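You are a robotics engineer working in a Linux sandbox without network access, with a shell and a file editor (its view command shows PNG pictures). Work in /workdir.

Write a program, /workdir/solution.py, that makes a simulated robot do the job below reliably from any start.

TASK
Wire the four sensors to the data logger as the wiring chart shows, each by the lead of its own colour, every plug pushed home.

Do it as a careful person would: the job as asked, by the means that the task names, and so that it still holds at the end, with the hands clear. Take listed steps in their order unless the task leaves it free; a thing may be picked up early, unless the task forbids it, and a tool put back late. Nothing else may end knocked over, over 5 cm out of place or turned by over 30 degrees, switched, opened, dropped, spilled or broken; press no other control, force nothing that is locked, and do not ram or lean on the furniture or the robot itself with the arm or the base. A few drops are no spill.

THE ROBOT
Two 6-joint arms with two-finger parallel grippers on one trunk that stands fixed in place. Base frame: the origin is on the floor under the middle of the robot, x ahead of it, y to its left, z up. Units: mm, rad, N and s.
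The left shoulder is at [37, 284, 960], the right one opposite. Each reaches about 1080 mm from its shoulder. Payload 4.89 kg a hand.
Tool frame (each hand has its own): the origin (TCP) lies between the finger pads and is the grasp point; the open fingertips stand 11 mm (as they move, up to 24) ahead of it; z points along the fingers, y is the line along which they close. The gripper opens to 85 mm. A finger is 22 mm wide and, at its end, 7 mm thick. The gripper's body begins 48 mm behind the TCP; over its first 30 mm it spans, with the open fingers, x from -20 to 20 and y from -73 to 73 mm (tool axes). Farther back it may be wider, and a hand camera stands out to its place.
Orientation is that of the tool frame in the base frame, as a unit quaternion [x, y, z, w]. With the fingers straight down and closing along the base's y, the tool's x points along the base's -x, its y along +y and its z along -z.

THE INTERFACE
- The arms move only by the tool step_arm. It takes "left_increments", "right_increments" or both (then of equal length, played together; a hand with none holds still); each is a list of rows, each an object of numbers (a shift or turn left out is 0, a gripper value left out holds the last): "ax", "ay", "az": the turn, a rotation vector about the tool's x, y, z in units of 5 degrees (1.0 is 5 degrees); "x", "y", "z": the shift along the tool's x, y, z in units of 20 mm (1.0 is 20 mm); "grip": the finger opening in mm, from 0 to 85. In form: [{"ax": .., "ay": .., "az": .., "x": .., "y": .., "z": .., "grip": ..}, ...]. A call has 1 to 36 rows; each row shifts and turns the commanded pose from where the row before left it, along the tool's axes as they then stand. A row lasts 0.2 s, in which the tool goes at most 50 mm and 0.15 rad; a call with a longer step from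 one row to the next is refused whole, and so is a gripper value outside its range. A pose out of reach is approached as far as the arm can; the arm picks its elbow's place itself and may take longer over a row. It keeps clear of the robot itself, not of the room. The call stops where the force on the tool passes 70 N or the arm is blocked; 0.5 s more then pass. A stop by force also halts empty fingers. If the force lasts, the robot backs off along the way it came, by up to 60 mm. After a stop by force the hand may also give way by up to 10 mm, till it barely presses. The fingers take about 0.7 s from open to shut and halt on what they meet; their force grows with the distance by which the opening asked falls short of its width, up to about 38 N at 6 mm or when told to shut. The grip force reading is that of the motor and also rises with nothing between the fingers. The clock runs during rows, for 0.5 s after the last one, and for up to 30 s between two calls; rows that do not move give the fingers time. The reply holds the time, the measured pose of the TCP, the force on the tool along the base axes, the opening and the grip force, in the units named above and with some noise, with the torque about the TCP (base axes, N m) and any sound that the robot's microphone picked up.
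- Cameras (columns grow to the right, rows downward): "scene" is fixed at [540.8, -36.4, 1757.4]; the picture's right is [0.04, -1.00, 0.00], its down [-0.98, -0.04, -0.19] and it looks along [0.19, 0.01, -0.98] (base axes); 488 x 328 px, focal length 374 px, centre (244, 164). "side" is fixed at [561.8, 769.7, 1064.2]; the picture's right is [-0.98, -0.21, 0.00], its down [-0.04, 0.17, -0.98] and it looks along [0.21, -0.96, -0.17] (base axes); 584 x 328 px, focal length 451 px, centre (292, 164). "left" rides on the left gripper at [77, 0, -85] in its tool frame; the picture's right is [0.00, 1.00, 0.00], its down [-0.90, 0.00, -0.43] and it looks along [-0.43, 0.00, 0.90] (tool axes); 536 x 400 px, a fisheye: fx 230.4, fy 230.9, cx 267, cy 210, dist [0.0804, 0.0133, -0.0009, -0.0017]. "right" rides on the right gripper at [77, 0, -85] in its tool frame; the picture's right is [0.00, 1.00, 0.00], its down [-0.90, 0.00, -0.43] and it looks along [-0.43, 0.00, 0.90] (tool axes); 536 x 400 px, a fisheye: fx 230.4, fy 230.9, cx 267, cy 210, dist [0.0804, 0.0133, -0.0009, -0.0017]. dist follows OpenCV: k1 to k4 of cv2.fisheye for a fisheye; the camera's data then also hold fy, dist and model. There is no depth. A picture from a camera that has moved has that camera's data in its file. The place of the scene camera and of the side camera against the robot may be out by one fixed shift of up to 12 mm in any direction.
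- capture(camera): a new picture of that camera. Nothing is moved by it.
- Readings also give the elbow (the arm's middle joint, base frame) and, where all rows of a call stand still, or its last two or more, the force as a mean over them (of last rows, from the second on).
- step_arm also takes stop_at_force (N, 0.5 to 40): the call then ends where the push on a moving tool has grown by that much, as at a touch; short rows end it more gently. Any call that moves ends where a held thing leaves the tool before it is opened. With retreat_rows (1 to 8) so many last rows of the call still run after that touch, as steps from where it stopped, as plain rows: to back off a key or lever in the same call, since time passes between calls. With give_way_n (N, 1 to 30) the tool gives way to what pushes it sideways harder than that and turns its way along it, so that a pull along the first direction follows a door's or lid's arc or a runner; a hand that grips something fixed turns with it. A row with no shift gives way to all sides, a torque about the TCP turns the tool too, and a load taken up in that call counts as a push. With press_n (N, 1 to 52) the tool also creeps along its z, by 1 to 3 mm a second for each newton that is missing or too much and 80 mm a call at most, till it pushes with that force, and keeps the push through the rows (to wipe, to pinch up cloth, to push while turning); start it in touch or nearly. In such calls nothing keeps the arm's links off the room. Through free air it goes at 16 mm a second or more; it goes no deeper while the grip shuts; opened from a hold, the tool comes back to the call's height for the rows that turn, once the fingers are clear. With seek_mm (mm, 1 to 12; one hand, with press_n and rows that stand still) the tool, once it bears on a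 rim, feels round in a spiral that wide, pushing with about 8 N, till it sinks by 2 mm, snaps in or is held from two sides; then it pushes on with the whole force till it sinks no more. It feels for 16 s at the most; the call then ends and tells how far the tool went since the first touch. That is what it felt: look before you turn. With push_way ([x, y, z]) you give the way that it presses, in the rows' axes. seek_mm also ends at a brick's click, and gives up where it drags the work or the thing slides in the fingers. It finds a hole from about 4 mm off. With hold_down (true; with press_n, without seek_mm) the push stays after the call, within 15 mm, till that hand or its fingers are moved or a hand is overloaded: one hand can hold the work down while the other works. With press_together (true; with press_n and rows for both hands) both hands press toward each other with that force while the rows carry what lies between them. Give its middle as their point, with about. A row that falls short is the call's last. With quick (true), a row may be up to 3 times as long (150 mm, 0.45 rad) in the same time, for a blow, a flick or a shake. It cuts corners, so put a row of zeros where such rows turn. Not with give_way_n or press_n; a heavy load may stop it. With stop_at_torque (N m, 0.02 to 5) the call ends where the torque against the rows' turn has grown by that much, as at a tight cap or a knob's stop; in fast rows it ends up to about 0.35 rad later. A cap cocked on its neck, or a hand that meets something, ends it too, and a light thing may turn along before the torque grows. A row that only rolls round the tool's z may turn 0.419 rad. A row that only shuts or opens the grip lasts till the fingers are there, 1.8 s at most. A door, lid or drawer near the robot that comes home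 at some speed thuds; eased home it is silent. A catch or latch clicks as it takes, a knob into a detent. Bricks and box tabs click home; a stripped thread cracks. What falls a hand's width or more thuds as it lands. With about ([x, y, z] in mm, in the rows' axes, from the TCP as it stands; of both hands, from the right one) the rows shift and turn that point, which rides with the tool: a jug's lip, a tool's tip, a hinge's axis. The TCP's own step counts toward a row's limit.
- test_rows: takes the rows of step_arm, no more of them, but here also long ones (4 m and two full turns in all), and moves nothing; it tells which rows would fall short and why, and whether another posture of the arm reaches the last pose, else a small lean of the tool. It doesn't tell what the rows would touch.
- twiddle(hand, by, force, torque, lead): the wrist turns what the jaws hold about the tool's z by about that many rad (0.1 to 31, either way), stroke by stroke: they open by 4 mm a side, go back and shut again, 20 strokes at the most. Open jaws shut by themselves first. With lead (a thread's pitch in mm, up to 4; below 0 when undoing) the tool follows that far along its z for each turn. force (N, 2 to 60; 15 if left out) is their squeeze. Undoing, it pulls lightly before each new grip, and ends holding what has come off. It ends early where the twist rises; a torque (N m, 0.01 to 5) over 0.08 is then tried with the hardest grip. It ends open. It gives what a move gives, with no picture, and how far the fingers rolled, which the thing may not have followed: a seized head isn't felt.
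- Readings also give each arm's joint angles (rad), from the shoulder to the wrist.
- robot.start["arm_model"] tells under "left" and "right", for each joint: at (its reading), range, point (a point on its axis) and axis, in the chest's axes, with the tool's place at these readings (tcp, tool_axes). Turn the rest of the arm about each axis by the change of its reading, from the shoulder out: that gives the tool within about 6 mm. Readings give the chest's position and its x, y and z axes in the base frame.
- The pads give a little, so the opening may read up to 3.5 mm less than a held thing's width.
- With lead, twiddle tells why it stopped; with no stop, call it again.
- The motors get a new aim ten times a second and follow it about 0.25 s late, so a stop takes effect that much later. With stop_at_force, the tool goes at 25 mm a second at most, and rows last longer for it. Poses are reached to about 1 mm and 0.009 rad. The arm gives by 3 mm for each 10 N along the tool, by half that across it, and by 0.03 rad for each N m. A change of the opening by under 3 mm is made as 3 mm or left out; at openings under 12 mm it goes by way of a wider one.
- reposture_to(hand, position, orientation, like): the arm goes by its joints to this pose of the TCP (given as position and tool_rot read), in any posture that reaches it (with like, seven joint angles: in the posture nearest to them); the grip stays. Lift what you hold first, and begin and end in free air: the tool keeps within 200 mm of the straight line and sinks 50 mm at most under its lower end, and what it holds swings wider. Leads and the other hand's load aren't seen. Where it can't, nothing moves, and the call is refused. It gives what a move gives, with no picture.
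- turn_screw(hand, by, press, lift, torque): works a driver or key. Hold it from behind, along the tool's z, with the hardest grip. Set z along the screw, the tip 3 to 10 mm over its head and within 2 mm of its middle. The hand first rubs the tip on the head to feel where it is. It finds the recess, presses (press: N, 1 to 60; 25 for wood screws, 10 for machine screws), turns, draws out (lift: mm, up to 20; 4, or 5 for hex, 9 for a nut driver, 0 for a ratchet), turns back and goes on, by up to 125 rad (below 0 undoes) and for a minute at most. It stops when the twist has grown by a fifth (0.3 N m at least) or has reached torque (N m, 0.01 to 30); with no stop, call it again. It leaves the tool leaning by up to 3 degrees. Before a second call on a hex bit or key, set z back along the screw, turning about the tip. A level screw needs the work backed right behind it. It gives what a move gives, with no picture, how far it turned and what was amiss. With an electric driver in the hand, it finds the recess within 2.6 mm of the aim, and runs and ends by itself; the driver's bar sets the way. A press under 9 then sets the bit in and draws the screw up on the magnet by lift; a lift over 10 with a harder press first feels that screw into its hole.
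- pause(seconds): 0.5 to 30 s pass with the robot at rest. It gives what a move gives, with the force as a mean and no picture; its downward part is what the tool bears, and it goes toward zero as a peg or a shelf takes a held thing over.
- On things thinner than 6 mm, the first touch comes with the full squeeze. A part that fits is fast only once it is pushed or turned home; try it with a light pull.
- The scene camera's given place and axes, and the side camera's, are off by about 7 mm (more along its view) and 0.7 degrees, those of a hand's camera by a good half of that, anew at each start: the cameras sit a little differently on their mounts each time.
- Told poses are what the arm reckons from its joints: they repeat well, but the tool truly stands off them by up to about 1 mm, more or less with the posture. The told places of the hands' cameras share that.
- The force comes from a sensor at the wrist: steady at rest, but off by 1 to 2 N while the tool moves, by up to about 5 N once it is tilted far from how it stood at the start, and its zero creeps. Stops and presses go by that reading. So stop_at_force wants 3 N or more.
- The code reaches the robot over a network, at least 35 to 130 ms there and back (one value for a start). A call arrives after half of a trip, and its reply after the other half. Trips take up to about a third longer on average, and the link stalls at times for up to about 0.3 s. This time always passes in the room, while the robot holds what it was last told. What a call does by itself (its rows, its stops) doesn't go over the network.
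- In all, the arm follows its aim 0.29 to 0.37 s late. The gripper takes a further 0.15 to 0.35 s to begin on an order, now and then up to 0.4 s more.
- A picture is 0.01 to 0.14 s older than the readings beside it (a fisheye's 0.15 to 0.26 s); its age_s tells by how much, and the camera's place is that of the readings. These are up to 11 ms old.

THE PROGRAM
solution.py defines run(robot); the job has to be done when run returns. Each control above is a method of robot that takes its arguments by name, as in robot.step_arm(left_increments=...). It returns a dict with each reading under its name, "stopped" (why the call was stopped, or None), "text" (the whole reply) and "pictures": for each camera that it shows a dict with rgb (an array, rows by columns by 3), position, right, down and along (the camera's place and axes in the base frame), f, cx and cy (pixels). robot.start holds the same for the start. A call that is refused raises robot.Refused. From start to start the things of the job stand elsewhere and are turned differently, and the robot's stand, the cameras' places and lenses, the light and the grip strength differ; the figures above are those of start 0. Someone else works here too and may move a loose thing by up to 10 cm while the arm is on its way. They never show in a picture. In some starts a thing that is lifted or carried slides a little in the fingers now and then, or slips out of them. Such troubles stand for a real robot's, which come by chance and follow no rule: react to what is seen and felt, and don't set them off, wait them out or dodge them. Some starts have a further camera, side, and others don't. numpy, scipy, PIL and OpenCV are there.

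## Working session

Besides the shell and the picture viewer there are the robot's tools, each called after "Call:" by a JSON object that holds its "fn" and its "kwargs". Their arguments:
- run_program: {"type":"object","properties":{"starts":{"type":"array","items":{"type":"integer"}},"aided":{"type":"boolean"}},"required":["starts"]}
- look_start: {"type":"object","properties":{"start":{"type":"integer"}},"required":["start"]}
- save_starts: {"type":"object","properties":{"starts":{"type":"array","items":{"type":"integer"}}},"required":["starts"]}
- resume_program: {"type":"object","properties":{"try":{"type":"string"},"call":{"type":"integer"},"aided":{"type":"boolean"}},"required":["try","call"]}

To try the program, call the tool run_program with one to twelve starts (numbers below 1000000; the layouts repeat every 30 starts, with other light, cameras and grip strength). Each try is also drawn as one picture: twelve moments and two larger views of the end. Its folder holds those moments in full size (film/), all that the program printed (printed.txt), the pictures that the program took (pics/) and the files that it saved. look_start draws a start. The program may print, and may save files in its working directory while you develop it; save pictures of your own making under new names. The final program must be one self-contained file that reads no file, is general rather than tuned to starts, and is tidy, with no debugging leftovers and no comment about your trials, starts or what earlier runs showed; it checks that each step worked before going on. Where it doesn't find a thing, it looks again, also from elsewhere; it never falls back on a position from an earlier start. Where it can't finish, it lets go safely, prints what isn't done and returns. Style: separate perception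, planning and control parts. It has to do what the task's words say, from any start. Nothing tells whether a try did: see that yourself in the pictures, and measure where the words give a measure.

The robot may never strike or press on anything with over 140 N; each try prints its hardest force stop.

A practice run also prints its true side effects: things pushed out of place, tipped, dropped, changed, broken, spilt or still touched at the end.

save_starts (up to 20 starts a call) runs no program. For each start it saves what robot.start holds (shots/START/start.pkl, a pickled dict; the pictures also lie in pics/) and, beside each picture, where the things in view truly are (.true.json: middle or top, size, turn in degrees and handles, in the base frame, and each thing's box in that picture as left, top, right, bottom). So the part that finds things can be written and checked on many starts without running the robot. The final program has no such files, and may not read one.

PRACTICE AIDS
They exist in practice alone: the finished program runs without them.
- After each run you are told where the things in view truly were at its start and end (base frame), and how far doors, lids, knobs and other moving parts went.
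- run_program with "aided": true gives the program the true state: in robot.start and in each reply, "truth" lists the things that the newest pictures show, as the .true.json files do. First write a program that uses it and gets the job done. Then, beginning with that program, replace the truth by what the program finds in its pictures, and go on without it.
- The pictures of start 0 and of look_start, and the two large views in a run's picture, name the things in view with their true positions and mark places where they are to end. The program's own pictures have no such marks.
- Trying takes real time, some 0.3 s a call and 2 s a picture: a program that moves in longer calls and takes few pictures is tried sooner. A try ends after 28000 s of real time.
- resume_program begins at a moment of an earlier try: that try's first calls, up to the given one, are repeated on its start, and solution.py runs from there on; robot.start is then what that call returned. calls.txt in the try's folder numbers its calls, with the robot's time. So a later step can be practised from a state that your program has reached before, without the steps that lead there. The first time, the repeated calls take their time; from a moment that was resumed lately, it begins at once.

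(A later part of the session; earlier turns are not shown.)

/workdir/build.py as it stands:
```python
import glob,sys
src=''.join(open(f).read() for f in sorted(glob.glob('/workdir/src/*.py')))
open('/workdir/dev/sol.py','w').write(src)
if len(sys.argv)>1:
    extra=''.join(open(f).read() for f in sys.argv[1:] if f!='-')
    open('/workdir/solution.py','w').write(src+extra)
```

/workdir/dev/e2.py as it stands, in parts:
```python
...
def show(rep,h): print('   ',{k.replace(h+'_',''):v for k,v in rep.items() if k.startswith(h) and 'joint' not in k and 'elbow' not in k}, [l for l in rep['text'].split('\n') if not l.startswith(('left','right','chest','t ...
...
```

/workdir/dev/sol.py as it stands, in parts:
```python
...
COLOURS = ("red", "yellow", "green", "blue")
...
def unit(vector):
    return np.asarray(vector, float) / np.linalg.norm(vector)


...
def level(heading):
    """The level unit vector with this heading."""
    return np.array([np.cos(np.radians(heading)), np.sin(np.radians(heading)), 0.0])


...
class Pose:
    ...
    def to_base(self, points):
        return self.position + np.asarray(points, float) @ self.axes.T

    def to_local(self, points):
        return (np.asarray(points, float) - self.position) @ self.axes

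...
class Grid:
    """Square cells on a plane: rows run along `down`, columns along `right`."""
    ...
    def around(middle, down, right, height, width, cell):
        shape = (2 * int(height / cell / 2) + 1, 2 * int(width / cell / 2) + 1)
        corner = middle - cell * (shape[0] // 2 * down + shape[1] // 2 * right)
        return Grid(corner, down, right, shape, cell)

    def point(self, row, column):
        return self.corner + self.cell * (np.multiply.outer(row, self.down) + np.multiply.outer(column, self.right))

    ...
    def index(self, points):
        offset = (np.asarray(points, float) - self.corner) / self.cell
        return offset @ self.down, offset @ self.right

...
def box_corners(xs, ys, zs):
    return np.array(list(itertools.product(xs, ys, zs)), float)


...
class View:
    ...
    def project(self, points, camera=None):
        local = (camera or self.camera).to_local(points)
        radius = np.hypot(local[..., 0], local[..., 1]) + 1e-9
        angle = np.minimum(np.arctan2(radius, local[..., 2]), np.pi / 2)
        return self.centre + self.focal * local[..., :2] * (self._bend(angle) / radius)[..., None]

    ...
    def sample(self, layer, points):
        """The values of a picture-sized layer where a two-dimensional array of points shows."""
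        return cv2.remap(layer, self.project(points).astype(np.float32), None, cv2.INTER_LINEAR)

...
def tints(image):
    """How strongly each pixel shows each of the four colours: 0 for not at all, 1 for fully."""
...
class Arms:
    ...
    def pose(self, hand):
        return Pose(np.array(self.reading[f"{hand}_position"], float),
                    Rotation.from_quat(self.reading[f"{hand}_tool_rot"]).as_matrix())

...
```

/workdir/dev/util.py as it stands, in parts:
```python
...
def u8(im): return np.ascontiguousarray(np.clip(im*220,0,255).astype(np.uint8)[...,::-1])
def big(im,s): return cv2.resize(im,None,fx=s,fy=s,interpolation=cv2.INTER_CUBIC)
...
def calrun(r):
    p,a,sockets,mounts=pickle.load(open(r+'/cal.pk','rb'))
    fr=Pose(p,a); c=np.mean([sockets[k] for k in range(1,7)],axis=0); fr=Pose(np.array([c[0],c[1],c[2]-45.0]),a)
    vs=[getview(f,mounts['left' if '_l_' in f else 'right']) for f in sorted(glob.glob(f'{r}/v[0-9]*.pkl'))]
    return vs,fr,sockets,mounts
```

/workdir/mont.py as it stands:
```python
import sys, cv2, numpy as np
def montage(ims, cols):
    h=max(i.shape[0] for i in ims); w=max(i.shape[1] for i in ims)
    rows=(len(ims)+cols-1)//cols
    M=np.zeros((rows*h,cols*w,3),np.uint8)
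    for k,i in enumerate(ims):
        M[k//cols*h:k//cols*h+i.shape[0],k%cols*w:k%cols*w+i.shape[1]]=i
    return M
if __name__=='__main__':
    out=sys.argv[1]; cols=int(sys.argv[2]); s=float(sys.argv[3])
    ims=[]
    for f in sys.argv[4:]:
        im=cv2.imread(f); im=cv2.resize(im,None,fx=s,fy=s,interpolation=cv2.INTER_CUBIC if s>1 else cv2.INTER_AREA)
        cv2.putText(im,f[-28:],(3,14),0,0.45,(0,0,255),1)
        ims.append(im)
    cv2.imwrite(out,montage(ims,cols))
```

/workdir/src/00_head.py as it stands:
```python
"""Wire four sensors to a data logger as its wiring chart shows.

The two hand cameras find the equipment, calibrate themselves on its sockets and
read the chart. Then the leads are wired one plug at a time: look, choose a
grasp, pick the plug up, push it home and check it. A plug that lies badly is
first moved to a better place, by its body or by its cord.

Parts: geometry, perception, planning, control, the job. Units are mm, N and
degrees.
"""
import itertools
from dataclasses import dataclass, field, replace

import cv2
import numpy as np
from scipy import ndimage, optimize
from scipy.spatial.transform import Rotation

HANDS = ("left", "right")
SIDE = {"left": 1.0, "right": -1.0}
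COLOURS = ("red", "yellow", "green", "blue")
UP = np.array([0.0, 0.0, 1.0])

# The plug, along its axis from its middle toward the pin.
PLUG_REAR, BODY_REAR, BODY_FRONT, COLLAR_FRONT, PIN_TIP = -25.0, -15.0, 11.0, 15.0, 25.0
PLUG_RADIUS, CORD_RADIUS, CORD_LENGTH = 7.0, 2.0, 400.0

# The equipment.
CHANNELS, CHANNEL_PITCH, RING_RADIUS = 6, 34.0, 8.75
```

View /workdir/v/a.png

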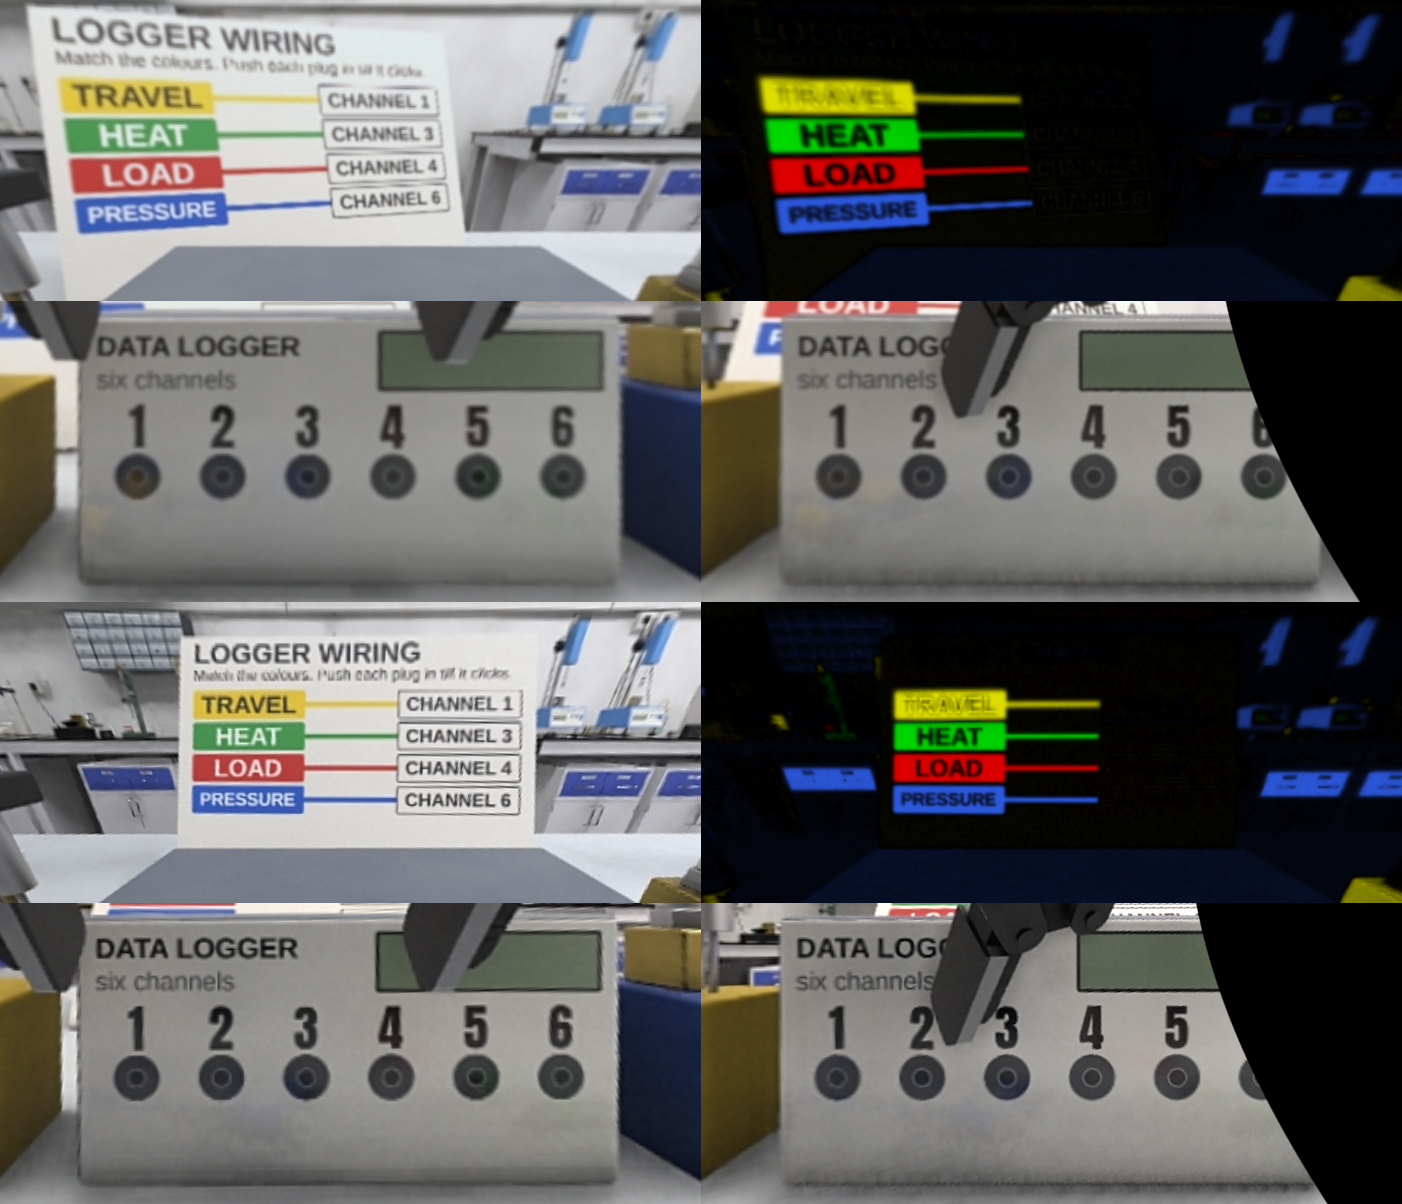

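```bash
cd /workdir && cat > src/40_chart.py <<'E'


# =============================================================================
# Perception: the wiring chart
# =============================================================================

# The strokes of the digits, in a box 10 high.
DIGIT_STROKES = {
    1: [[(1.2, 2.3), (3.7, 0.8), (3.7, 9.2)], [(1.0, 9.3), (6.2, 9.3)]],
    2: [[(1.1, 2.5), (1.8, 1.1), (3.4, 0.7), (5.0, 1.2), (5.6, 2.8), (5.0, 4.4), (1.9, 7.2), (1.0, 9.2), (6.0, 9.2)]],
    3: [[(1.1, 2.3), (1.9, 1.0), (3.5, 0.7), (5.1, 1.2), (5.6, 2.7), (4.8, 4.2), (3.1, 4.8)],
        [(3.1, 4.8), (5.0, 5.4), (5.8, 7.1), (5.1, 8.8), (3.5, 9.3), (1.8, 8.9), (0.9, 7.6)]],
    4: [[(4.9, 9.4), (4.9, 0.7), (0.7, 7.1), (6.4, 7.1)]],
    5: [[(5.5, 0.8), (1.7, 0.8), (1.4, 5.0), (3.6, 4.0), (5.3, 4.8), (5.9, 6.7), (5.2, 8.6), (3.4, 9.3), (1.8, 8.9),
         (1.0, 7.7)]],
    6: [[(5.4, 1.9), (3.8, 0.7), (2.0, 1.5), (1.1, 4.8), (1.7, 8.2), (3.6, 9.3), (5.3, 8.5), (5.8, 6.6), (5.2, 4.9),
         (3.7, 4.2), (1.4, 5.4)]],
}


def digit_pattern(digit, blur):
    """A bold digit 20 pixels high with a margin, ink as 1."""
    pattern = np.zeros((112, 88), np.float32)
    for stroke in DIGIT_STROKES[digit]:
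        cv2.polylines(pattern, [np.int32(np.array(stroke) * 8 + 16)], False, 1.0, 13)
    return cv2.GaussianBlur(cv2.resize(pattern, (22, 28), interpolation=cv2.INTER_AREA), (0, 0), blur)


def chart_line(mask):
    """The two ends (column, row) of the longest patch that is a label with a thin line to its right."""
    labels, _ = ndimage.label(mask)
    best = None
    for k, (rows, columns) in enumerate(ndimage.find_objects(labels), 1):
        length = columns.stop - columns.start
        if length < 100 or (best is not None and length < best[1, 0] - best[0, 0]):
            continue
        patch = labels[rows, columns] == k
        top, bottom = patch.argmax(axis=0), len(patch) - 1 - patch[::-1].argmax(axis=0)
        thickness = bottom - top + 1
        label = np.median(thickness[:length // 2])
        if np.median(thickness[-length // 3:]) > 0.45 * label or not 5 < length / label < 11:
            continue
        inner = np.arange(length // 8, length - 3)
        axis = np.polyfit(inner, (top + bottom)[inner] / 2, 1)
        ends = np.array([np.argmax(thickness > label / 2), length - 1])
        best = np.column_stack([ends + columns.start, np.polyval(axis, ends) + rows.start])
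    return best


def read_chart(view, frame):
    """How well each digit fits the box at the end of each colour's line: colours by channels, or None."""
    leaning = unit(frame.axes @ [0.5, 0.0, 0.86])
    grid = Grid.around(frame.to_base([250.0, 0.0, 150.0]), -leaning, -frame.axes[:, 1], 400, 1000, 1.0)
    points = grid.points()
    lines = [chart_line(view.sample(view.tints[colour], points) > 0.22) for colour in COLOURS]
    if any(line is None for line in lines):
        return None
    lines = np.array(lines)
    rows = 30.0 + 54.0 * np.argsort(np.argsort(lines[:, 1, 1]))
    flat = np.array([[(0.0, row), (350.0, row)] for row in rows])
    homography = cv2.findHomography(flat.reshape(-1, 2), lines.reshape(-1, 2))[0]
    if np.abs(cv2.perspectiveTransform(flat, homography) - lines).max() > 3.0:
        return None
    sheet = cv2.perspectiveTransform(np.dstack(np.indices((222, 600))[::-1]).astype(float), homography)
    ink = 1.0 - view.sample(view.image, grid.point(sheet[..., 1], sheet[..., 0])).mean(axis=2)
    global DBG; DBG=ink
    return np.array([[max(cv2.matchTemplate(ink[row - 19:row + 20, 518:556], digit_pattern(digit, blur),
                                            cv2.TM_CCOEFF_NORMED).max() for blur in (0.8, 1.6))
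                      for digit in DIGIT_STROKES] for row in rows.astype(int)])
E
python3 build.py; cat > /tmp/t1.py <<'E'
import sys; sys.path.insert(0,'/workdir/dev')
from util import *
import sol
ims=[]
for r in sorted(glob.glob('runs/007_*')):
    vs,fr,so,mo=calrun(r)
    for v in (vs[8],vs[15]):
        s=read_chart(v,fr)
        if s is None: print(r,None); continue
        print(r,s.argmax(axis=1)+1,s.max(axis=1),s.max(axis=1)-np.sort(s,axis=1)[:,-2])
        im=u8(np.dstack([1-sol.DBG]*3)); cv2.rectangle(im,(518,11),(556,50),(0,0,255)); 
        for d in range(1,7): im[0:28,200+d*22:222+d*22]=u8(np.dstack([1-digit_pattern(d,1.0)]*3))
        ims.append(im[:,200:])
cv2.imwrite('v/a.png',montage(ims,4))
E
python3 /tmp/t1.py
```

```text
runs/007_start130 [4 1 3 5] [0.92 0.96 0.94 0.92] [0.08 0.11 0.09 0.02]
runs/007_start130 [4 1 3 5] [0.93 0.98 0.92 0.91] [0.09 0.14 0.08 0.01]
runs/007_start132 [4 1 3 5] [0.94 0.85 0.91 0.93] [0.07 0.11 0.08 0.01]
runs/007_start132 [4 1 3 5] [0.92 0.96 0.92 0.89] [0.1  0.12 0.09 0.02]
runs/007_start136 [4 1 3 6] [0.95 0.95 0.94 0.95] [0.08 0.07 0.07 0.03]
runs/007_start136 [4 1 3 6] [0.95 0.94 0.93 0.94] [0.06 0.06 0.06 0.03]
runs/007_start138 [4 1 3 5] [0.95 0.96 0.96 0.93] [0.1  0.11 0.11 0.  ]
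runs/007_start138 [4 1 3 5] [0.92 0.96 0.92 0.86] [0.1  0.16 0.1  0.03]
runs/007_start146 [4 1 3 6] [0.96 0.92 0.92 0.94] [0.07 0.07 0.05 0.02]
runs/007_start146 [4 1 3 6] [0.94 0.94 0.9  0.94] [0.05 0.07 0.05 0.03]
runs/007_start147 [4 1 3 5] [0.9  0.94 0.91 0.89] [0.06 0.13 0.1  0.04]
runs/007_start147 [4 1 3 6] [0.95 0.92 0.93 0.94] [0.07 0.05 0.08 0.02]
```

View /workdir/v/a.png

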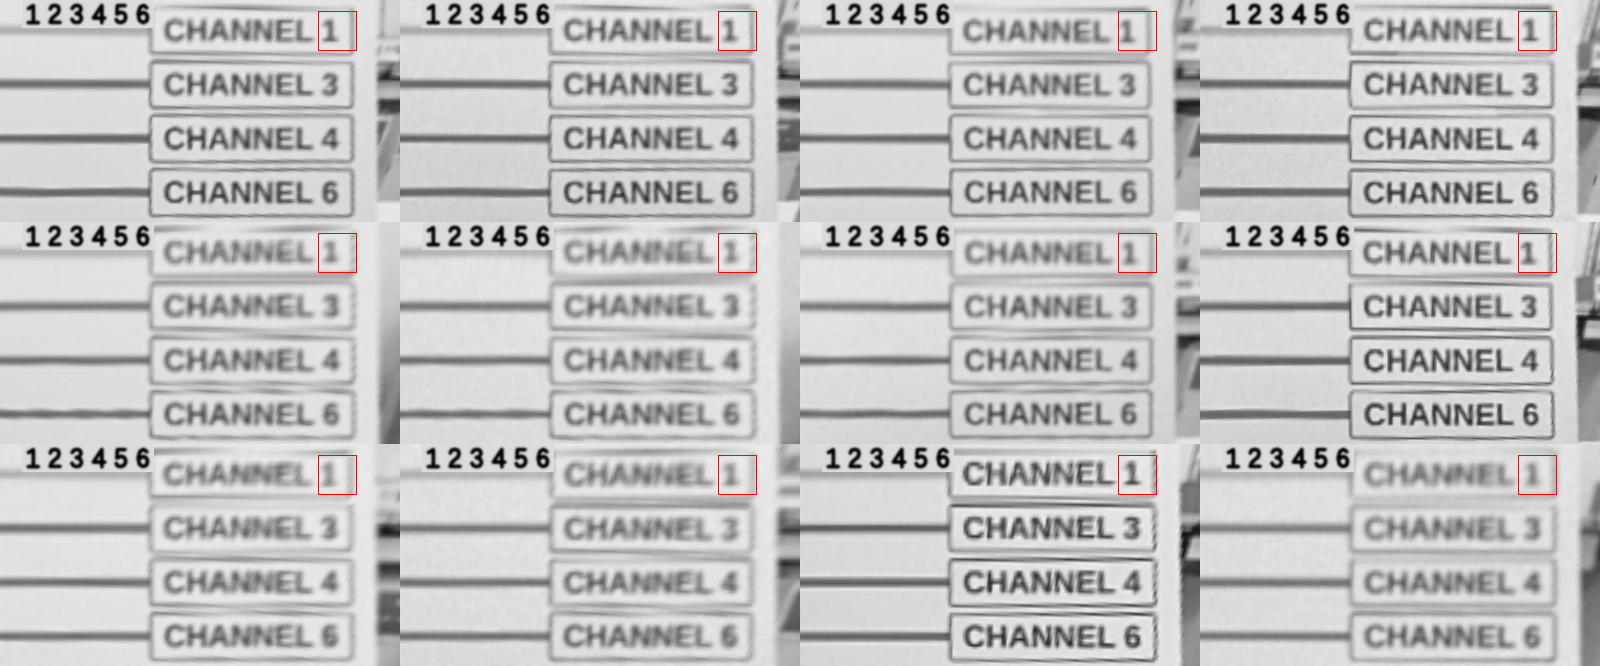

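```bash
cd /workdir && find / \( -name "*.ttf" -o -name "*.otf" \) 2>/dev/null | head -20; sed -i 's/518:556/512:549/' src/40_chart.py; python3 build.py; python3 /tmp/t1.py
```

```text
runs/007_start130 [4 1 3 5] [0.92 0.96 0.94 0.92] [0.08 0.11 0.09 0.02]
runs/007_start130 [4 1 3 5] [0.93 0.98 0.92 0.91] [0.09 0.13 0.08 0.01]
runs/007_start132 [4 1 3 5] [0.95 0.97 0.95 0.93] [0.09 0.11 0.11 0.01]
runs/007_start132 [4 1 3 5] [0.92 0.96 0.92 0.89] [0.1  0.12 0.09 0.02]
runs/007_start136 [4 1 3 6] [0.95 0.95 0.94 0.95] [0.08 0.07 0.07 0.03]
runs/007_start136 [4 1 3 6] [0.95 0.94 0.93 0.94] [0.06 0.06 0.06 0.03]
runs/007_start138 [4 1 3 5] [0.95 0.96 0.96 0.93] [0.1  0.1  0.11 0.  ]
runs/007_start138 [4 1 3 5] [0.92 0.96 0.92 0.86] [0.1  0.1  0.1  0.03]
runs/007_start146 [4 1 3 6] [0.96 0.92 0.92 0.94] [0.07 0.06 0.05 0.02]
runs/007_start146 [4 1 3 6] [0.94 0.94 0.9  0.94] [0.05 0.07 0.05 0.03]
runs/007_start147 [4 1 3 5] [0.9  0.94 0.91 0.89] [0.06 0.13 0.1  0.04]
runs/007_start147 [4 1 3 6] [0.95 0.92 0.93 0.94] [0.07 0.05 0.08 0.02]
```

```bash
cd /workdir && cat > /tmp/t1.py <<'E'
import sys; sys.path.insert(0,'/workdir/dev')
from util import *
import sol
ims=[]
for r,k in (('runs/007_start138',15),('runs/007_start130',15),('runs/007_start147',8)):
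    vs,fr,so,mo=calrun(r)
    s=read_chart(vs[k],fr)
    ims.append(np.hstack([big(u8(np.dstack([1-sol.DBG[row-14:row+14,518:540]]*3)),8) for row in (30,84,138,192)]))
ims.append(np.hstack([big(u8(np.dstack([1-digit_pattern(d,1.0)]*3)),8) for d in (1,3,4,6,5,2)]))
cv2.imwrite('v/a.png',montage(ims,1))
E
python3 /tmp/t1.py
```

```text
(no output)
```

View /workdir/v/a.png

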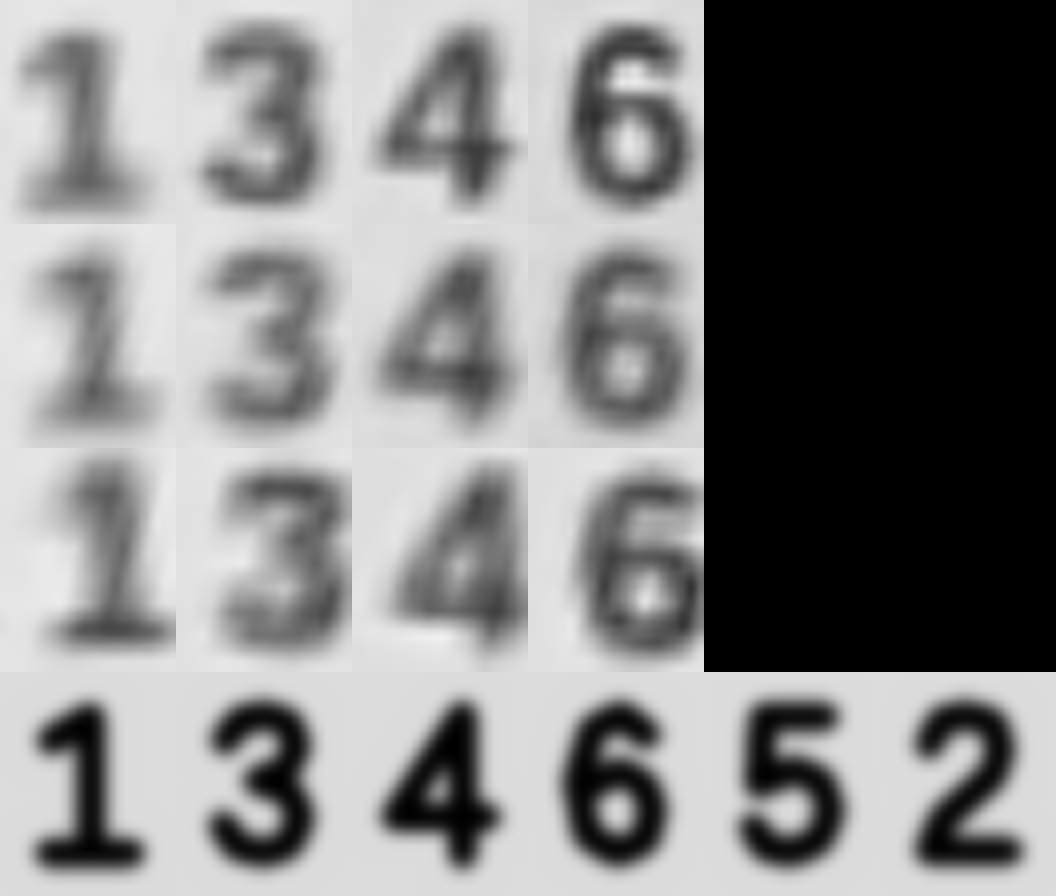

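```bash
cd /workdir && python3 - <<'E'
s=open('src/40_chart.py').read()
a=s.index("    6: [[(5.4"); b=s.index("}\n\n\ndef digit_pattern")
s=s[:a]+"""    6: [[(5.6, 1.8), (4.8, 0.8), (3.4, 0.7), (2.1, 1.3), (1.3, 2.9), (1.1, 5.3), (1.4, 7.8), (2.4, 9.0), (3.6, 9.3),
         (5.1, 8.8), (5.9, 7.4), (5.8, 5.8), (5.0, 4.6), (3.7, 4.3), (2.3, 4.7), (1.3, 5.7)]],
"""+s[b:]
s=s.replace('''"""A bold digit 20 pixels high with a margin, ink as 1."""
    pattern = np.zeros((112, 88), np.float32)''','''"""A bold digit 44 pixels high with a margin, ink as 1."""
    pattern = np.zeros((216, 160), np.float32)''')
s=s.replace("np.array(stroke) * 8 + 16)], False, 1.0, 13)","np.array(stroke) * 17.6 + 20)], False, 1.0, 26)").replace("(22, 28)","(40, 54)")
s=s.replace("np.dstack(np.indices((222, 600))[::-1]).astype(float)","np.dstack(np.indices((444, 1200))[::-1]) / 2.0")
s=s.replace("ink[row - 19:row + 20, 512:549]","ink[2 * row - 37:2 * row + 38, 1024:1098]").replace("(0.8, 1.6)","(1.5, 2.5, 3.5)")
open('src/40_chart.py','w').write(s)
E
python3 build.py; cat > /tmp/t1.py <<'E'
import sys; sys.path.insert(0,'/workdir/dev')
from util import *
for r in sorted(glob.glob('runs/007_*')):
    vs,fr,so,mo=calrun(r)
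    for v in (vs[8],vs[15]):
        s=read_chart(v,fr); e=1-s**2
        print(r,s.argmax(axis=1)+1,s.max(axis=1),np.sort(e,axis=1)[:,1]/e.min(axis=1))
E
python3 /tmp/t1.py
```

```text
runs/007_start130 [4 1 3 6] [0.95 0.98 0.97 0.98] [5.78 6.56 6.39 4.24]
runs/007_start130 [4 1 3 6] [0.96 0.97 0.97 0.98] [7.11 6.84 5.06 4.07]
runs/007_start132 [4 1 3 6] [0.97 0.97 0.97 0.98] [10.    6.21  5.25  5.41]
runs/007_start132 [4 1 3 6] [0.95 0.97 0.97 0.98] [5.84 6.62 5.96 4.44]
runs/007_start136 [4 1 3 6] [0.97 0.92 0.93 0.96] [8.9  2.23 1.93 2.64]
runs/007_start136 [4 1 3 6] [0.97 0.92 0.91 0.96] [7.15 2.1  1.68 2.77]
runs/007_start138 [4 1 3 6] [0.98 0.95 0.96 0.98] [11.16  3.44  4.17  4.91]
runs/007_start138 [4 1 3 6] [0.95 0.98 0.98 0.97] [5.21 6.98 7.38 3.41]
runs/007_start146 [4 1 3 6] [0.97 0.92 0.91 0.93] [7.01 2.23 1.66 1.79]
runs/007_start146 [4 1 3 6] [0.96 0.92 0.9  0.92] [5.68 2.18 1.57 1.82]
runs/007_start147 [4 1 3 6] [0.94 0.97 0.95 0.96] [4.49 5.91 3.67 2.77]
runs/007_start147 [4 1 3 6] [0.97 0.91 0.92 0.94] [6.92 1.88 2.04 2.24]
```

```bash
cd /workdir && python3 - <<'E'
import re
s=open('src/40_chart.py').read()
s=s.replace("    global DBG; DBG=ink\n","")
open('src/40_chart.py','w').write(s)
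E
python3 build.py; ls runs/004_start0 runs/004_start0/pics; cat dev/e2.py | head -70; cat > /tmp/t1.py <<'E'
import sys; sys.path.insert(0,'/workdir/dev')
from util import *
ims=[]
for f in sorted(glob.glob('runs/004_start0/pics/*left*.png'))[-6:]:
    im=cv2.imread(f); ims.append(big(im[110:330,150:390],2.2))
cv2.imwrite('v/a.png',montage(ims,3))
E
python3 /tmp/t1.py
```

```text
runs/004_start0:
a0.pkl
a1.pkl
a2.pkl
a3.pkl
a4.pkl
a5.pkl
a6.pkl
a7.pkl
a8.pkl
a9.pkl
b0.pkl
b1.pkl
b2.pkl
b3.pkl
calls.txt
film
film.png
pics
printed.txt
solution.py

runs/004_start0/pics:
003_left.json
003_left.png
006_left.json
006_left.png
012_left.json
012_left.png
014_left.json
014_left.png
015_left.json
015_left.png
017_left.json
017_left.png
018_scene.json
018_scene.png
020_left.json
020_left.png
021_scene.json
021_scene.png
023_left.json
023_left.png
024_scene.json
024_scene.png
027_right.json
027_right.png
030_right.json
030_right.png
031_left.json
031_left.png
032_scene.json
032_scene.png
035_right.json
035_right.png
036_left.json
036_left.png
037_scene.json
037_scene.png
040_right.json
040_right.png
041_left.json
041_left.png
042_scene.json
042_scene.png
def unit(yaw): return np.array([np.cos(np.radians(yaw)),np.sin(np.radians(yaw)),0])
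def show(rep,h): print('   ',{k.replace(h+'_',''):v for k,v in rep.items() if k.startswith(h) and 'joint' not in k and 'elbow' not in k}, [l for l in rep['text'].split('\n') if not l.startswith(('left','right','chest','t:'))])
def truth(h,cam='scene'):
    rep=h.r.capture(camera=cam)
    for t in rep['truth']:
        if 'plug' in t['name']: print('      ',t['name'],t['centre'],t['yaw'],t['tilt'],t['foot_top_z'])
    return rep['truth']
def run(robot):
    h=H(robot)
    pitch=20; yaw=-72; c=np.array([769,-5,747.]); d=unit(yaw)
    R=toolR(yaw,pitch)
    corner=c-11*d+[0,0,-6.5]
    tcp=corner-R@np.array([11,0,24.])
    h.move('right',[550,-400,1050],toolR(0,0))
    h.move('left',tcp+[0,0,100],R,grip=30,still=2); h.cap('left','a0')
    h.move('left',tcp+[0,0,30],R,still=2); h.cap('left','a1')
    h.move('left',tcp+[0,0,5],R,still=2)
    rep=h.move('left',tcp+[0,0,-4],R,v=1,stop_at_force=4); show(rep,'left')
    rep=h.upd(robot.pause(seconds=0.5)); show(rep,'left')
    p,_=h.pose('left')
    rep=h.move('left',p+[0,0,1.5],R,still=2); show(rep,'left')
    h.cap('left','a2')
    rep=h.upd(robot.step_arm(left_increments=[dict(grip=0)])); show(rep,'left')
    h.cap('left','a3'); truth(h,'left')
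    p,_=h.pose('left')
    rep=h.move('left',p+[0,0,60],R,v=20); show(rep,'left')
    h.cap('left','a4'); truth(h)
    S=np.array([850,61,782.]); R=toolR(0,pitch)
    off=R@np.array([11,0,24.])+np.array([11+25,0,6.5])
    rep=h.move('left',S-off+[-40,0,20],R,v=20,still=2); show(rep,'left')
    h.cap('left','a5'); truth(h)
    rep=h.move('left',S-off+[-8,0,0],R,v=20,still=2); show(rep,'left')
    h.cap('left','a6'); truth(h)
    h.move('right',[790,-150,900],toolR(80,40),grip=85)
    h.move('right',[810,-80,830],toolR(80,40),grip=85,still=2); h.cap('right','b0')
    rep=h.move('left',S-off+[14,0,0],R,v=1,stop_at_force=4); show(rep,'left')
    h.cap('right','b1'); h.cap('left','a7'); truth(h)
    way=R.T@[1,0,0]
    rep=h.upd(robot.step_arm(left_increments=[{}]*5,press_n=25,push_way=list(way),seek_mm=4)); show(rep,'left')
    h.cap('right','b2'); h.cap('left','a8'); truth(h)
    rep=h.upd(robot.step_arm(left_increments=[dict(grip=24)])); show(rep,'left')
    p,_=h.pose('left')
    rep=h.move('left',p-R[:,2]*60,R,v=20); show(rep,'left')
    h.cap('right','b3'); h.cap('left','a9'); truth(h)
```

View /workdir/v/a.png

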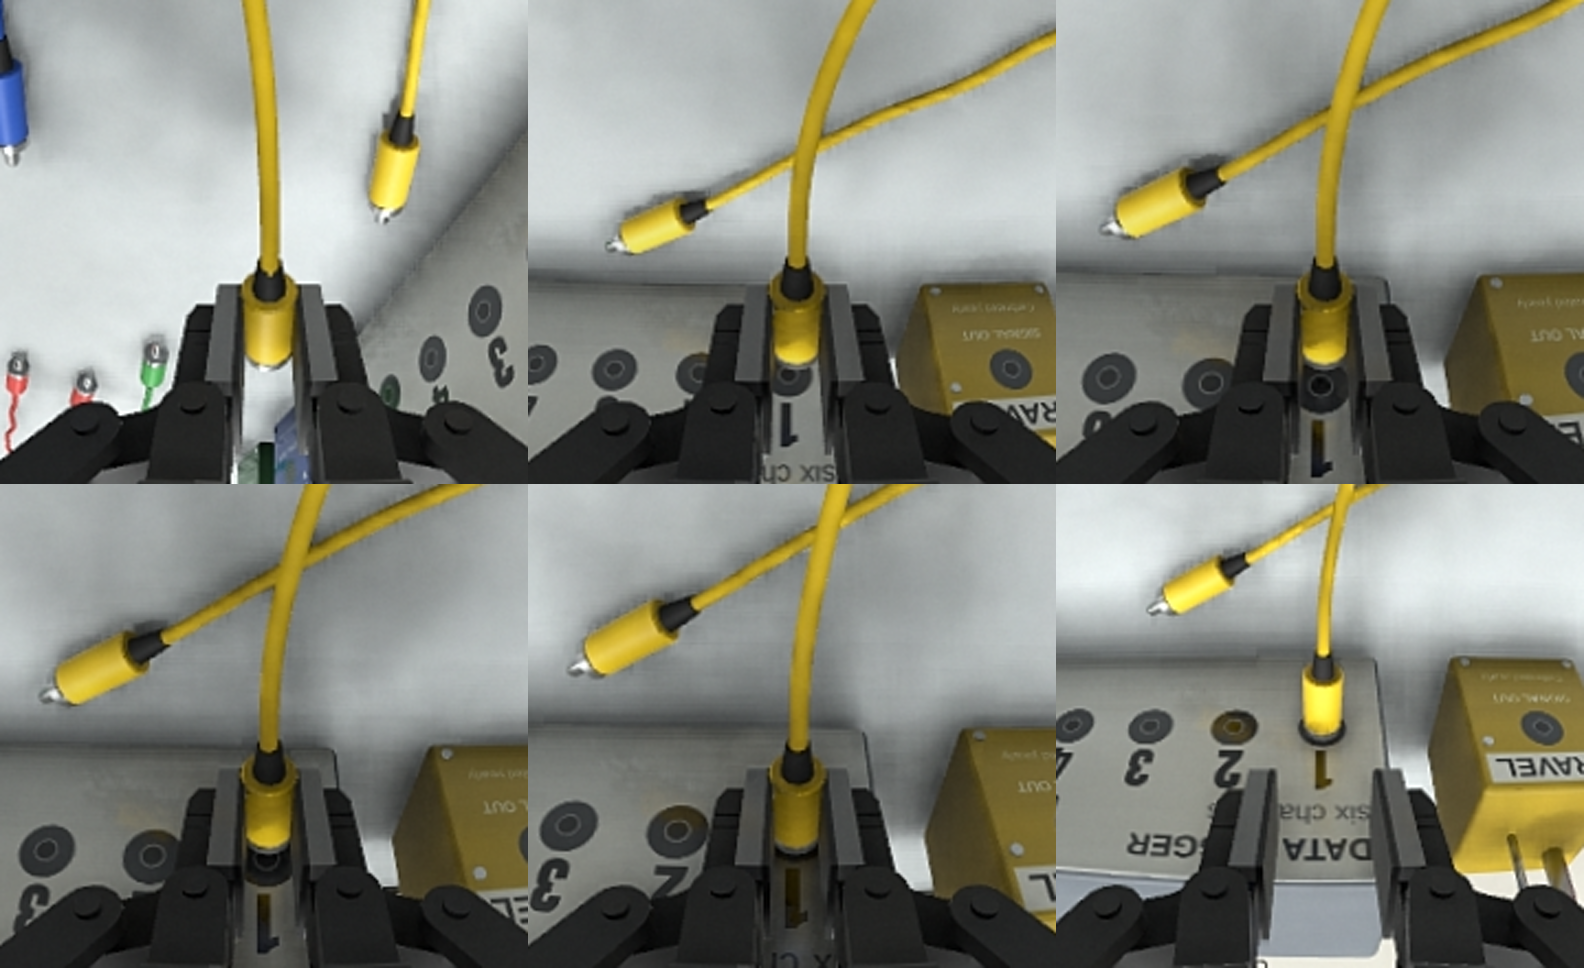

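```bash
cd /workdir && cat > src/45_leads.py <<'E'


# =============================================================================
# Perception: plugs and cords
# =============================================================================

@dataclass(frozen=True)
class Plug:
    colour: str
    middle: np.ndarray
    axis: np.ndarray

    def at(self, along):
        return self.middle + np.multiply.outer(along, self.axis)

    def in_base(self, pose):
        return Plug(self.colour, pose.to_base(self.middle), pose.axes @ self.axis)

    def in_local(self, pose):
        return Plug(self.colour, pose.to_local(self.middle), self.axis @ pose.axes)


def plug_patterns(headings):
    """Weights on cells of 1 mm that answer to a plug's colour and to its dark strain relief."""
    down, right = np.mgrid[-38:39, -38:39]
    for heading in np.radians(headings):
        along = -down * np.cos(heading) - right * np.sin(heading)
        aside = np.abs(down * np.sin(heading) - right * np.cos(heading))

        def zone(first, last, inner, outer):
            cells = (along >= first) & (along <= last) & (aside >= inner) & (aside <= outer)
            return cells.astype(np.float32) / cells.sum()

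        colour = (zone(BODY_REAR + 2, BODY_FRONT - 2, 0, 5.5) - 0.7 * zone(BODY_REAR, BODY_FRONT, 9.5, 13)
                  - 0.4 * zone(BODY_FRONT + 5, PIN_TIP + 4, 0, 7) - 0.4 * zone(PLUG_REAR, BODY_REAR - 5, 0, 7)
                  + 0.3 * zone(-37, PLUG_REAR - 3, 0, 2))
        yield colour, 0.6 * zone(PLUG_REAR + 1, BODY_REAR - 3, 0, 2.5)


def find_plugs(view, frame, region):
    """The plugs that seem to lie on the bench within a grid, as (score, plug), the best first."""
    points = region.points() + PLUG_RADIUS * UP
    usable = view.sample(view.clear, points) * (frame.to_local(points)[..., 0] < 0)
    dark = usable * np.clip(1.6 - 2.6 * view.sample(view.image, points).max(axis=2), 0, 1).astype(np.float32)
    headings = np.arange(0.0, 360.0, 7.5)
    patterns = np.array(list(plug_patterns(headings)))
    found = []
    for colour in COLOURS:
        tint = (usable * np.clip(view.sample(view.tints[colour], points) / 0.55, 0, 1)).astype(np.float32)
        bulk = cv2.blur(tint, (9, 9))
        bulk[(bulk < 0.6) | (cv2.blur(tint, (41, 41)) > 0.6)] = 0
        layers = np.pad(np.stack([tint, dark * (1 - tint)]), ((0, 0), (60, 60), (60, 60)))
        labels, _ = ndimage.label(bulk)
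        for rows, columns in ndimage.find_objects(labels):
            if max(rows.stop - rows.start, columns.stop - columns.start) > 90:
                continue
            patch = layers[:, rows.start + 18:rows.stop + 102, columns.start + 18:columns.stop + 102]
            scores = np.array([sum(cv2.matchTemplate(layer, weights, cv2.TM_CCORR)
                                   for layer, weights in zip(patch, pattern)) for pattern in patterns])
            while scores.max() > 0.6:
                turn, row, column = np.unravel_index(np.argmax(scores), scores.shape)
                middle = region.point(rows.start + row - 4, columns.start + column - 4) + PLUG_RADIUS * UP
                found.append((scores.max(), Plug(colour, middle, frame.axes @ level(headings[turn]))))
                scores[:, max(row - 12, 0):row + 13, max(column - 12, 0):column + 13] = 0
    return sorted(found, key=lambda item: -item[0])


def depth_inside(view, plug, ends, radii, pixels):
    """How many pixels inside the outline of a stretch of the plug each pixel lies."""
    aside = unit(np.cross(plug.axis, view.camera.position - plug.middle))
    angles = np.linspace(0, 2 * np.pi, 20, endpoint=False)
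    ring = np.outer(np.cos(angles), aside) + np.outer(np.sin(angles), np.cross(plug.axis, aside))
    rims = view.project(np.vstack([plug.at(end) + radius * ring for end, radius in zip(ends, radii)]))
    outline = rims[cv2.convexHull(rims.astype(np.float32), returnPoints=False)[:, 0]]
    edges = np.roll(outline, -1, axis=0) - outline
    inward = edges[:, ::-1] * (-1, 1) / (np.linalg.norm(edges, axis=1, keepdims=True) + 1e-9)
    return (pixels @ inward.T - (outline * inward).sum(axis=1)).min(axis=1)


def body_cover(view, plug, pixels):
    """The share of each pixel that the plug's coloured body would fill."""
    depth = depth_inside(view, plug, (BODY_REAR, BODY_FRONT), (PLUG_RADIUS, PLUG_RADIUS), pixels)
    lens = (view.camera.position - plug.middle) @ plug.axis
    if lens < BODY_REAR:
        depth = np.minimum(depth, -depth_inside(view, plug, (PLUG_REAR, BODY_REAR), RELIEF_RADII, pixels))
    elif lens > BODY_FRONT:
        depth = np.minimum(depth, -depth_inside(view, plug, (BODY_FRONT, COLLAR_FRONT), COLLAR_RADII, pixels))
    return 0.5 + 0.5 * np.tanh(depth / 1.2)


def body_evidence(view, plug, margin):
    """The pixels in and around the plug's body that nothing hides, and how much of its colour they show."""
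    corners = view.project(plug.middle + box_corners(*[(-22, 22)] * 3))
    low = np.maximum(corners.min(axis=0), 0).astype(int)
    high = np.minimum(corners.max(axis=0), view.clear.shape[::-1]).astype(int)
    pixels = np.mgrid[low[0]:max(low[0], high[0]), low[1]:max(low[1], high[1])].reshape(2, -1).T
    scale = view.focal[0] / np.linalg.norm(plug.middle - view.camera.position)
    depth = depth_inside(view, plug, (BODY_REAR, BODY_FRONT), (PLUG_RADIUS, PLUG_RADIUS), pixels) / scale
    at = tuple(pixels.T[::-1])
    foreign = np.max([view.tints[colour][at] for colour in COLOURS if colour != plug.colour], axis=0) > 0.3
    keep = (depth > -margin) & (view.clear[at] > 0) & ~foreign
    tint, core = view.tints[plug.colour][at], depth > 2.0
    if not core.any() or keep[core].mean() < 0.4 or np.percentile(tint[core & keep], 70) < 0.3:
        return None
    return pixels[keep], np.clip(tint[keep] / np.percentile(tint[core & keep], 70) * 1.4 - 0.2, 0, 1)


def fit_plug(views, guess, spread=(8.0, 8.0, 2.0, 20.0, 6.0)):
    """The plug whose body best matches the views, and the share of the body that fails to match.

    `spread` tells how far the guess may be off along, aside and up (mm) and in heading and tilt.
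    """
    aside = unit(np.cross(UP, guess.axis))
    axes = np.array([guess.axis, aside, np.cross(guess.axis, aside)])

    def moved(values):
        change = values * spread
        return Plug(guess.colour, guess.middle + change[:3] @ axes, unit([1.0, *np.radians(change[3:])] @ axes))

    values = np.zeros(5)
    for margin in (6.0, 3.0):
        evidence = [(view, found) for view in views if (found := body_evidence(view, moved(values), margin))]
        if not evidence:
            return guess, 1.0

        def misfits(trial):
            plug = moved(trial)
            return np.concatenate([body_cover(view, plug, pixels) - seen for view, (pixels, seen) in evidence]
                                  + [trial])

        values = optimize.least_squares(misfits, values, ftol=1e-3, xtol=1e-3, max_nfev=20).x
    plug = moved(values)
    covers = [(body_cover(view, plug, pixels) > 0.5, seen > 0.5) for view, (pixels, seen) in evidence]
    return plug, max((cover != seen).sum() / max(cover.sum(), 1) for cover, seen in covers)
E
python3 - <<'E'
s=open('/workdir/src/00_head.py').read()
s=s.replace("PLUG_RADIUS, CORD_RADIUS, CORD_LENGTH = 7.0, 2.0, 400.0\n","PLUG_RADIUS, RELIEF_RADII, COLLAR_RADII = 7.0, (2.8, 4.5), (6.3, 6.3)\nCORD_RADIUS, CORD_LENGTH = 2.0, 400.0\n")
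open('/workdir/src/00_head.py','w').write(s)
E
python3 build.py; cat >> dev/util.py <<'E'
def truthplugs(*vs):
    out={}
    for v in vs:
        for t in v.truth or []:
            if 'plug' in t['name']: out[(t['name'].split()[0],tuple(t['centre']))]=t
    return [(k[0],np.array(k[1]),t) for k,t in out.items()]
def drawplug(v,p,im,s=1,col=(255,0,255)):
    aside = unit(np.cross(p.axis, v.camera.position - p.middle)); a=np.linspace(0,2*np.pi,30)
    ring=np.outer(np.cos(a),aside)+np.outer(np.sin(a),np.cross(p.axis,aside))
    for ends,rad in (((BODY_REAR,BODY_FRONT),(7,7)),((PLUG_REAR,BODY_REAR),RELIEF_RADII),((BODY_FRONT,COLLAR_FRONT),COLLAR_RADII),((15,25),(3,3))):
        q=v.project(np.vstack([p.at(e)+r*ring for e,r in zip(ends,rad)]))
        h=cv2.convexHull(((q+0.5)*s-0.5).astype(np.float32))
        cv2.polylines(im,[np.int32(h*16)],True,col,1,cv2.LINE_AA,4)
def plugcrop(v,p,s=4,half=40):
    im=big(u8(v.image),s); drawplug(v,p,im,s); c=(v.project(p.middle)*s).astype(int); h=half*s
    im=cv2.copyMakeBorder(im,h,h,h,h,0); c=np.clip(c,0,np.array(im.shape[1::-1])-2*h)
    return im[c[1]:c[1]+2*h,c[0]:c[0]+2*h]
E
cat > /tmp/t1.py <<'E'
import sys; sys.path.insert(0,'/workdir/dev')
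from util import *
ims=[]
for r in sorted(glob.glob('runs/007_*')):
    vs,fr,so,mo=calrun(r)
    T=truthplugs(*vs)
    reg=Grid.around(fr.to_base([-150,0,0]),-fr.axes[:,0],-fr.axes[:,1],320,800,1.0)
    for v in vs[16:18]:
        t0=time.time(); F=find_plugs(v,fr,reg); t1=time.time()
        out=[]
        for sc,p in F:
            q,mis=fit_plug(vs[16:18],p)
            c=min([t for t in T if t[0]==p.colour],key=lambda t:np.linalg.norm(t[1]-q.middle))
            out.append(f'{p.colour[0]} {sc:.2f} m{mis:.2f} {np.round(q.middle-c[1],1)} t{np.degrees(np.arcsin(q.axis[2])):.0f}')
        print(r[-3:],v.hand,f'{t1-t0:.1f} {time.time()-t1:.1f}',' | '.join(out))
    if r.endswith('132'):
        for sc,p in find_plugs(vs[16],fr,reg):
            if p.colour!='yellow': continue
            q,mis=fit_plug([vs[k] for k in (2,3,4,16)],p); print(q,mis)
            ims+=[plugcrop(vs[k],q) for k in (2,3,4,5,7)]
cv2.imwrite('v/a.png',montage(ims,5))
E
python3 /tmp/t1.py
```

```text
Traceback (most recent call last):
  File "/tmp/t1.py", line 9, in <module>
    t0=time.time(); F=find_plugs(v,fr,reg); t1=time.time()
                      ~~~~~~~~~~^^^^^^^^^^
  File "/workdir/dev/sol.py", line 524, in find_plugs
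    scores = np.array([sum(cv2.matchTemplate(layer, weights, cv2.TM_CCORR)
                       ~~~^^^^^^^^^^^^^^^^^^^^^^^^^^^^^^^^^^^^^^^^^^^^^^^^
  File "/workdir/dev/sol.py", line 524, in <genexpr>
    scores = np.array([sum(cv2.matchTemplate(layer, weights, cv2.TM_CCORR)
                           ~~~~~~~~~~~~~~~~~^^^^^^^^^^^^^^^^^^^^^^^^^^^^^^
cv2.error: OpenCV(4.12.0) /io/opencv/modules/imgproc/src/templmatch.cpp:1168: error: (-215:Assertion failed) (depth == CV_8U || depth == CV_32F) && type == _templ.type() && _img.dims() <= 2 in function 'matchTemplate'
```

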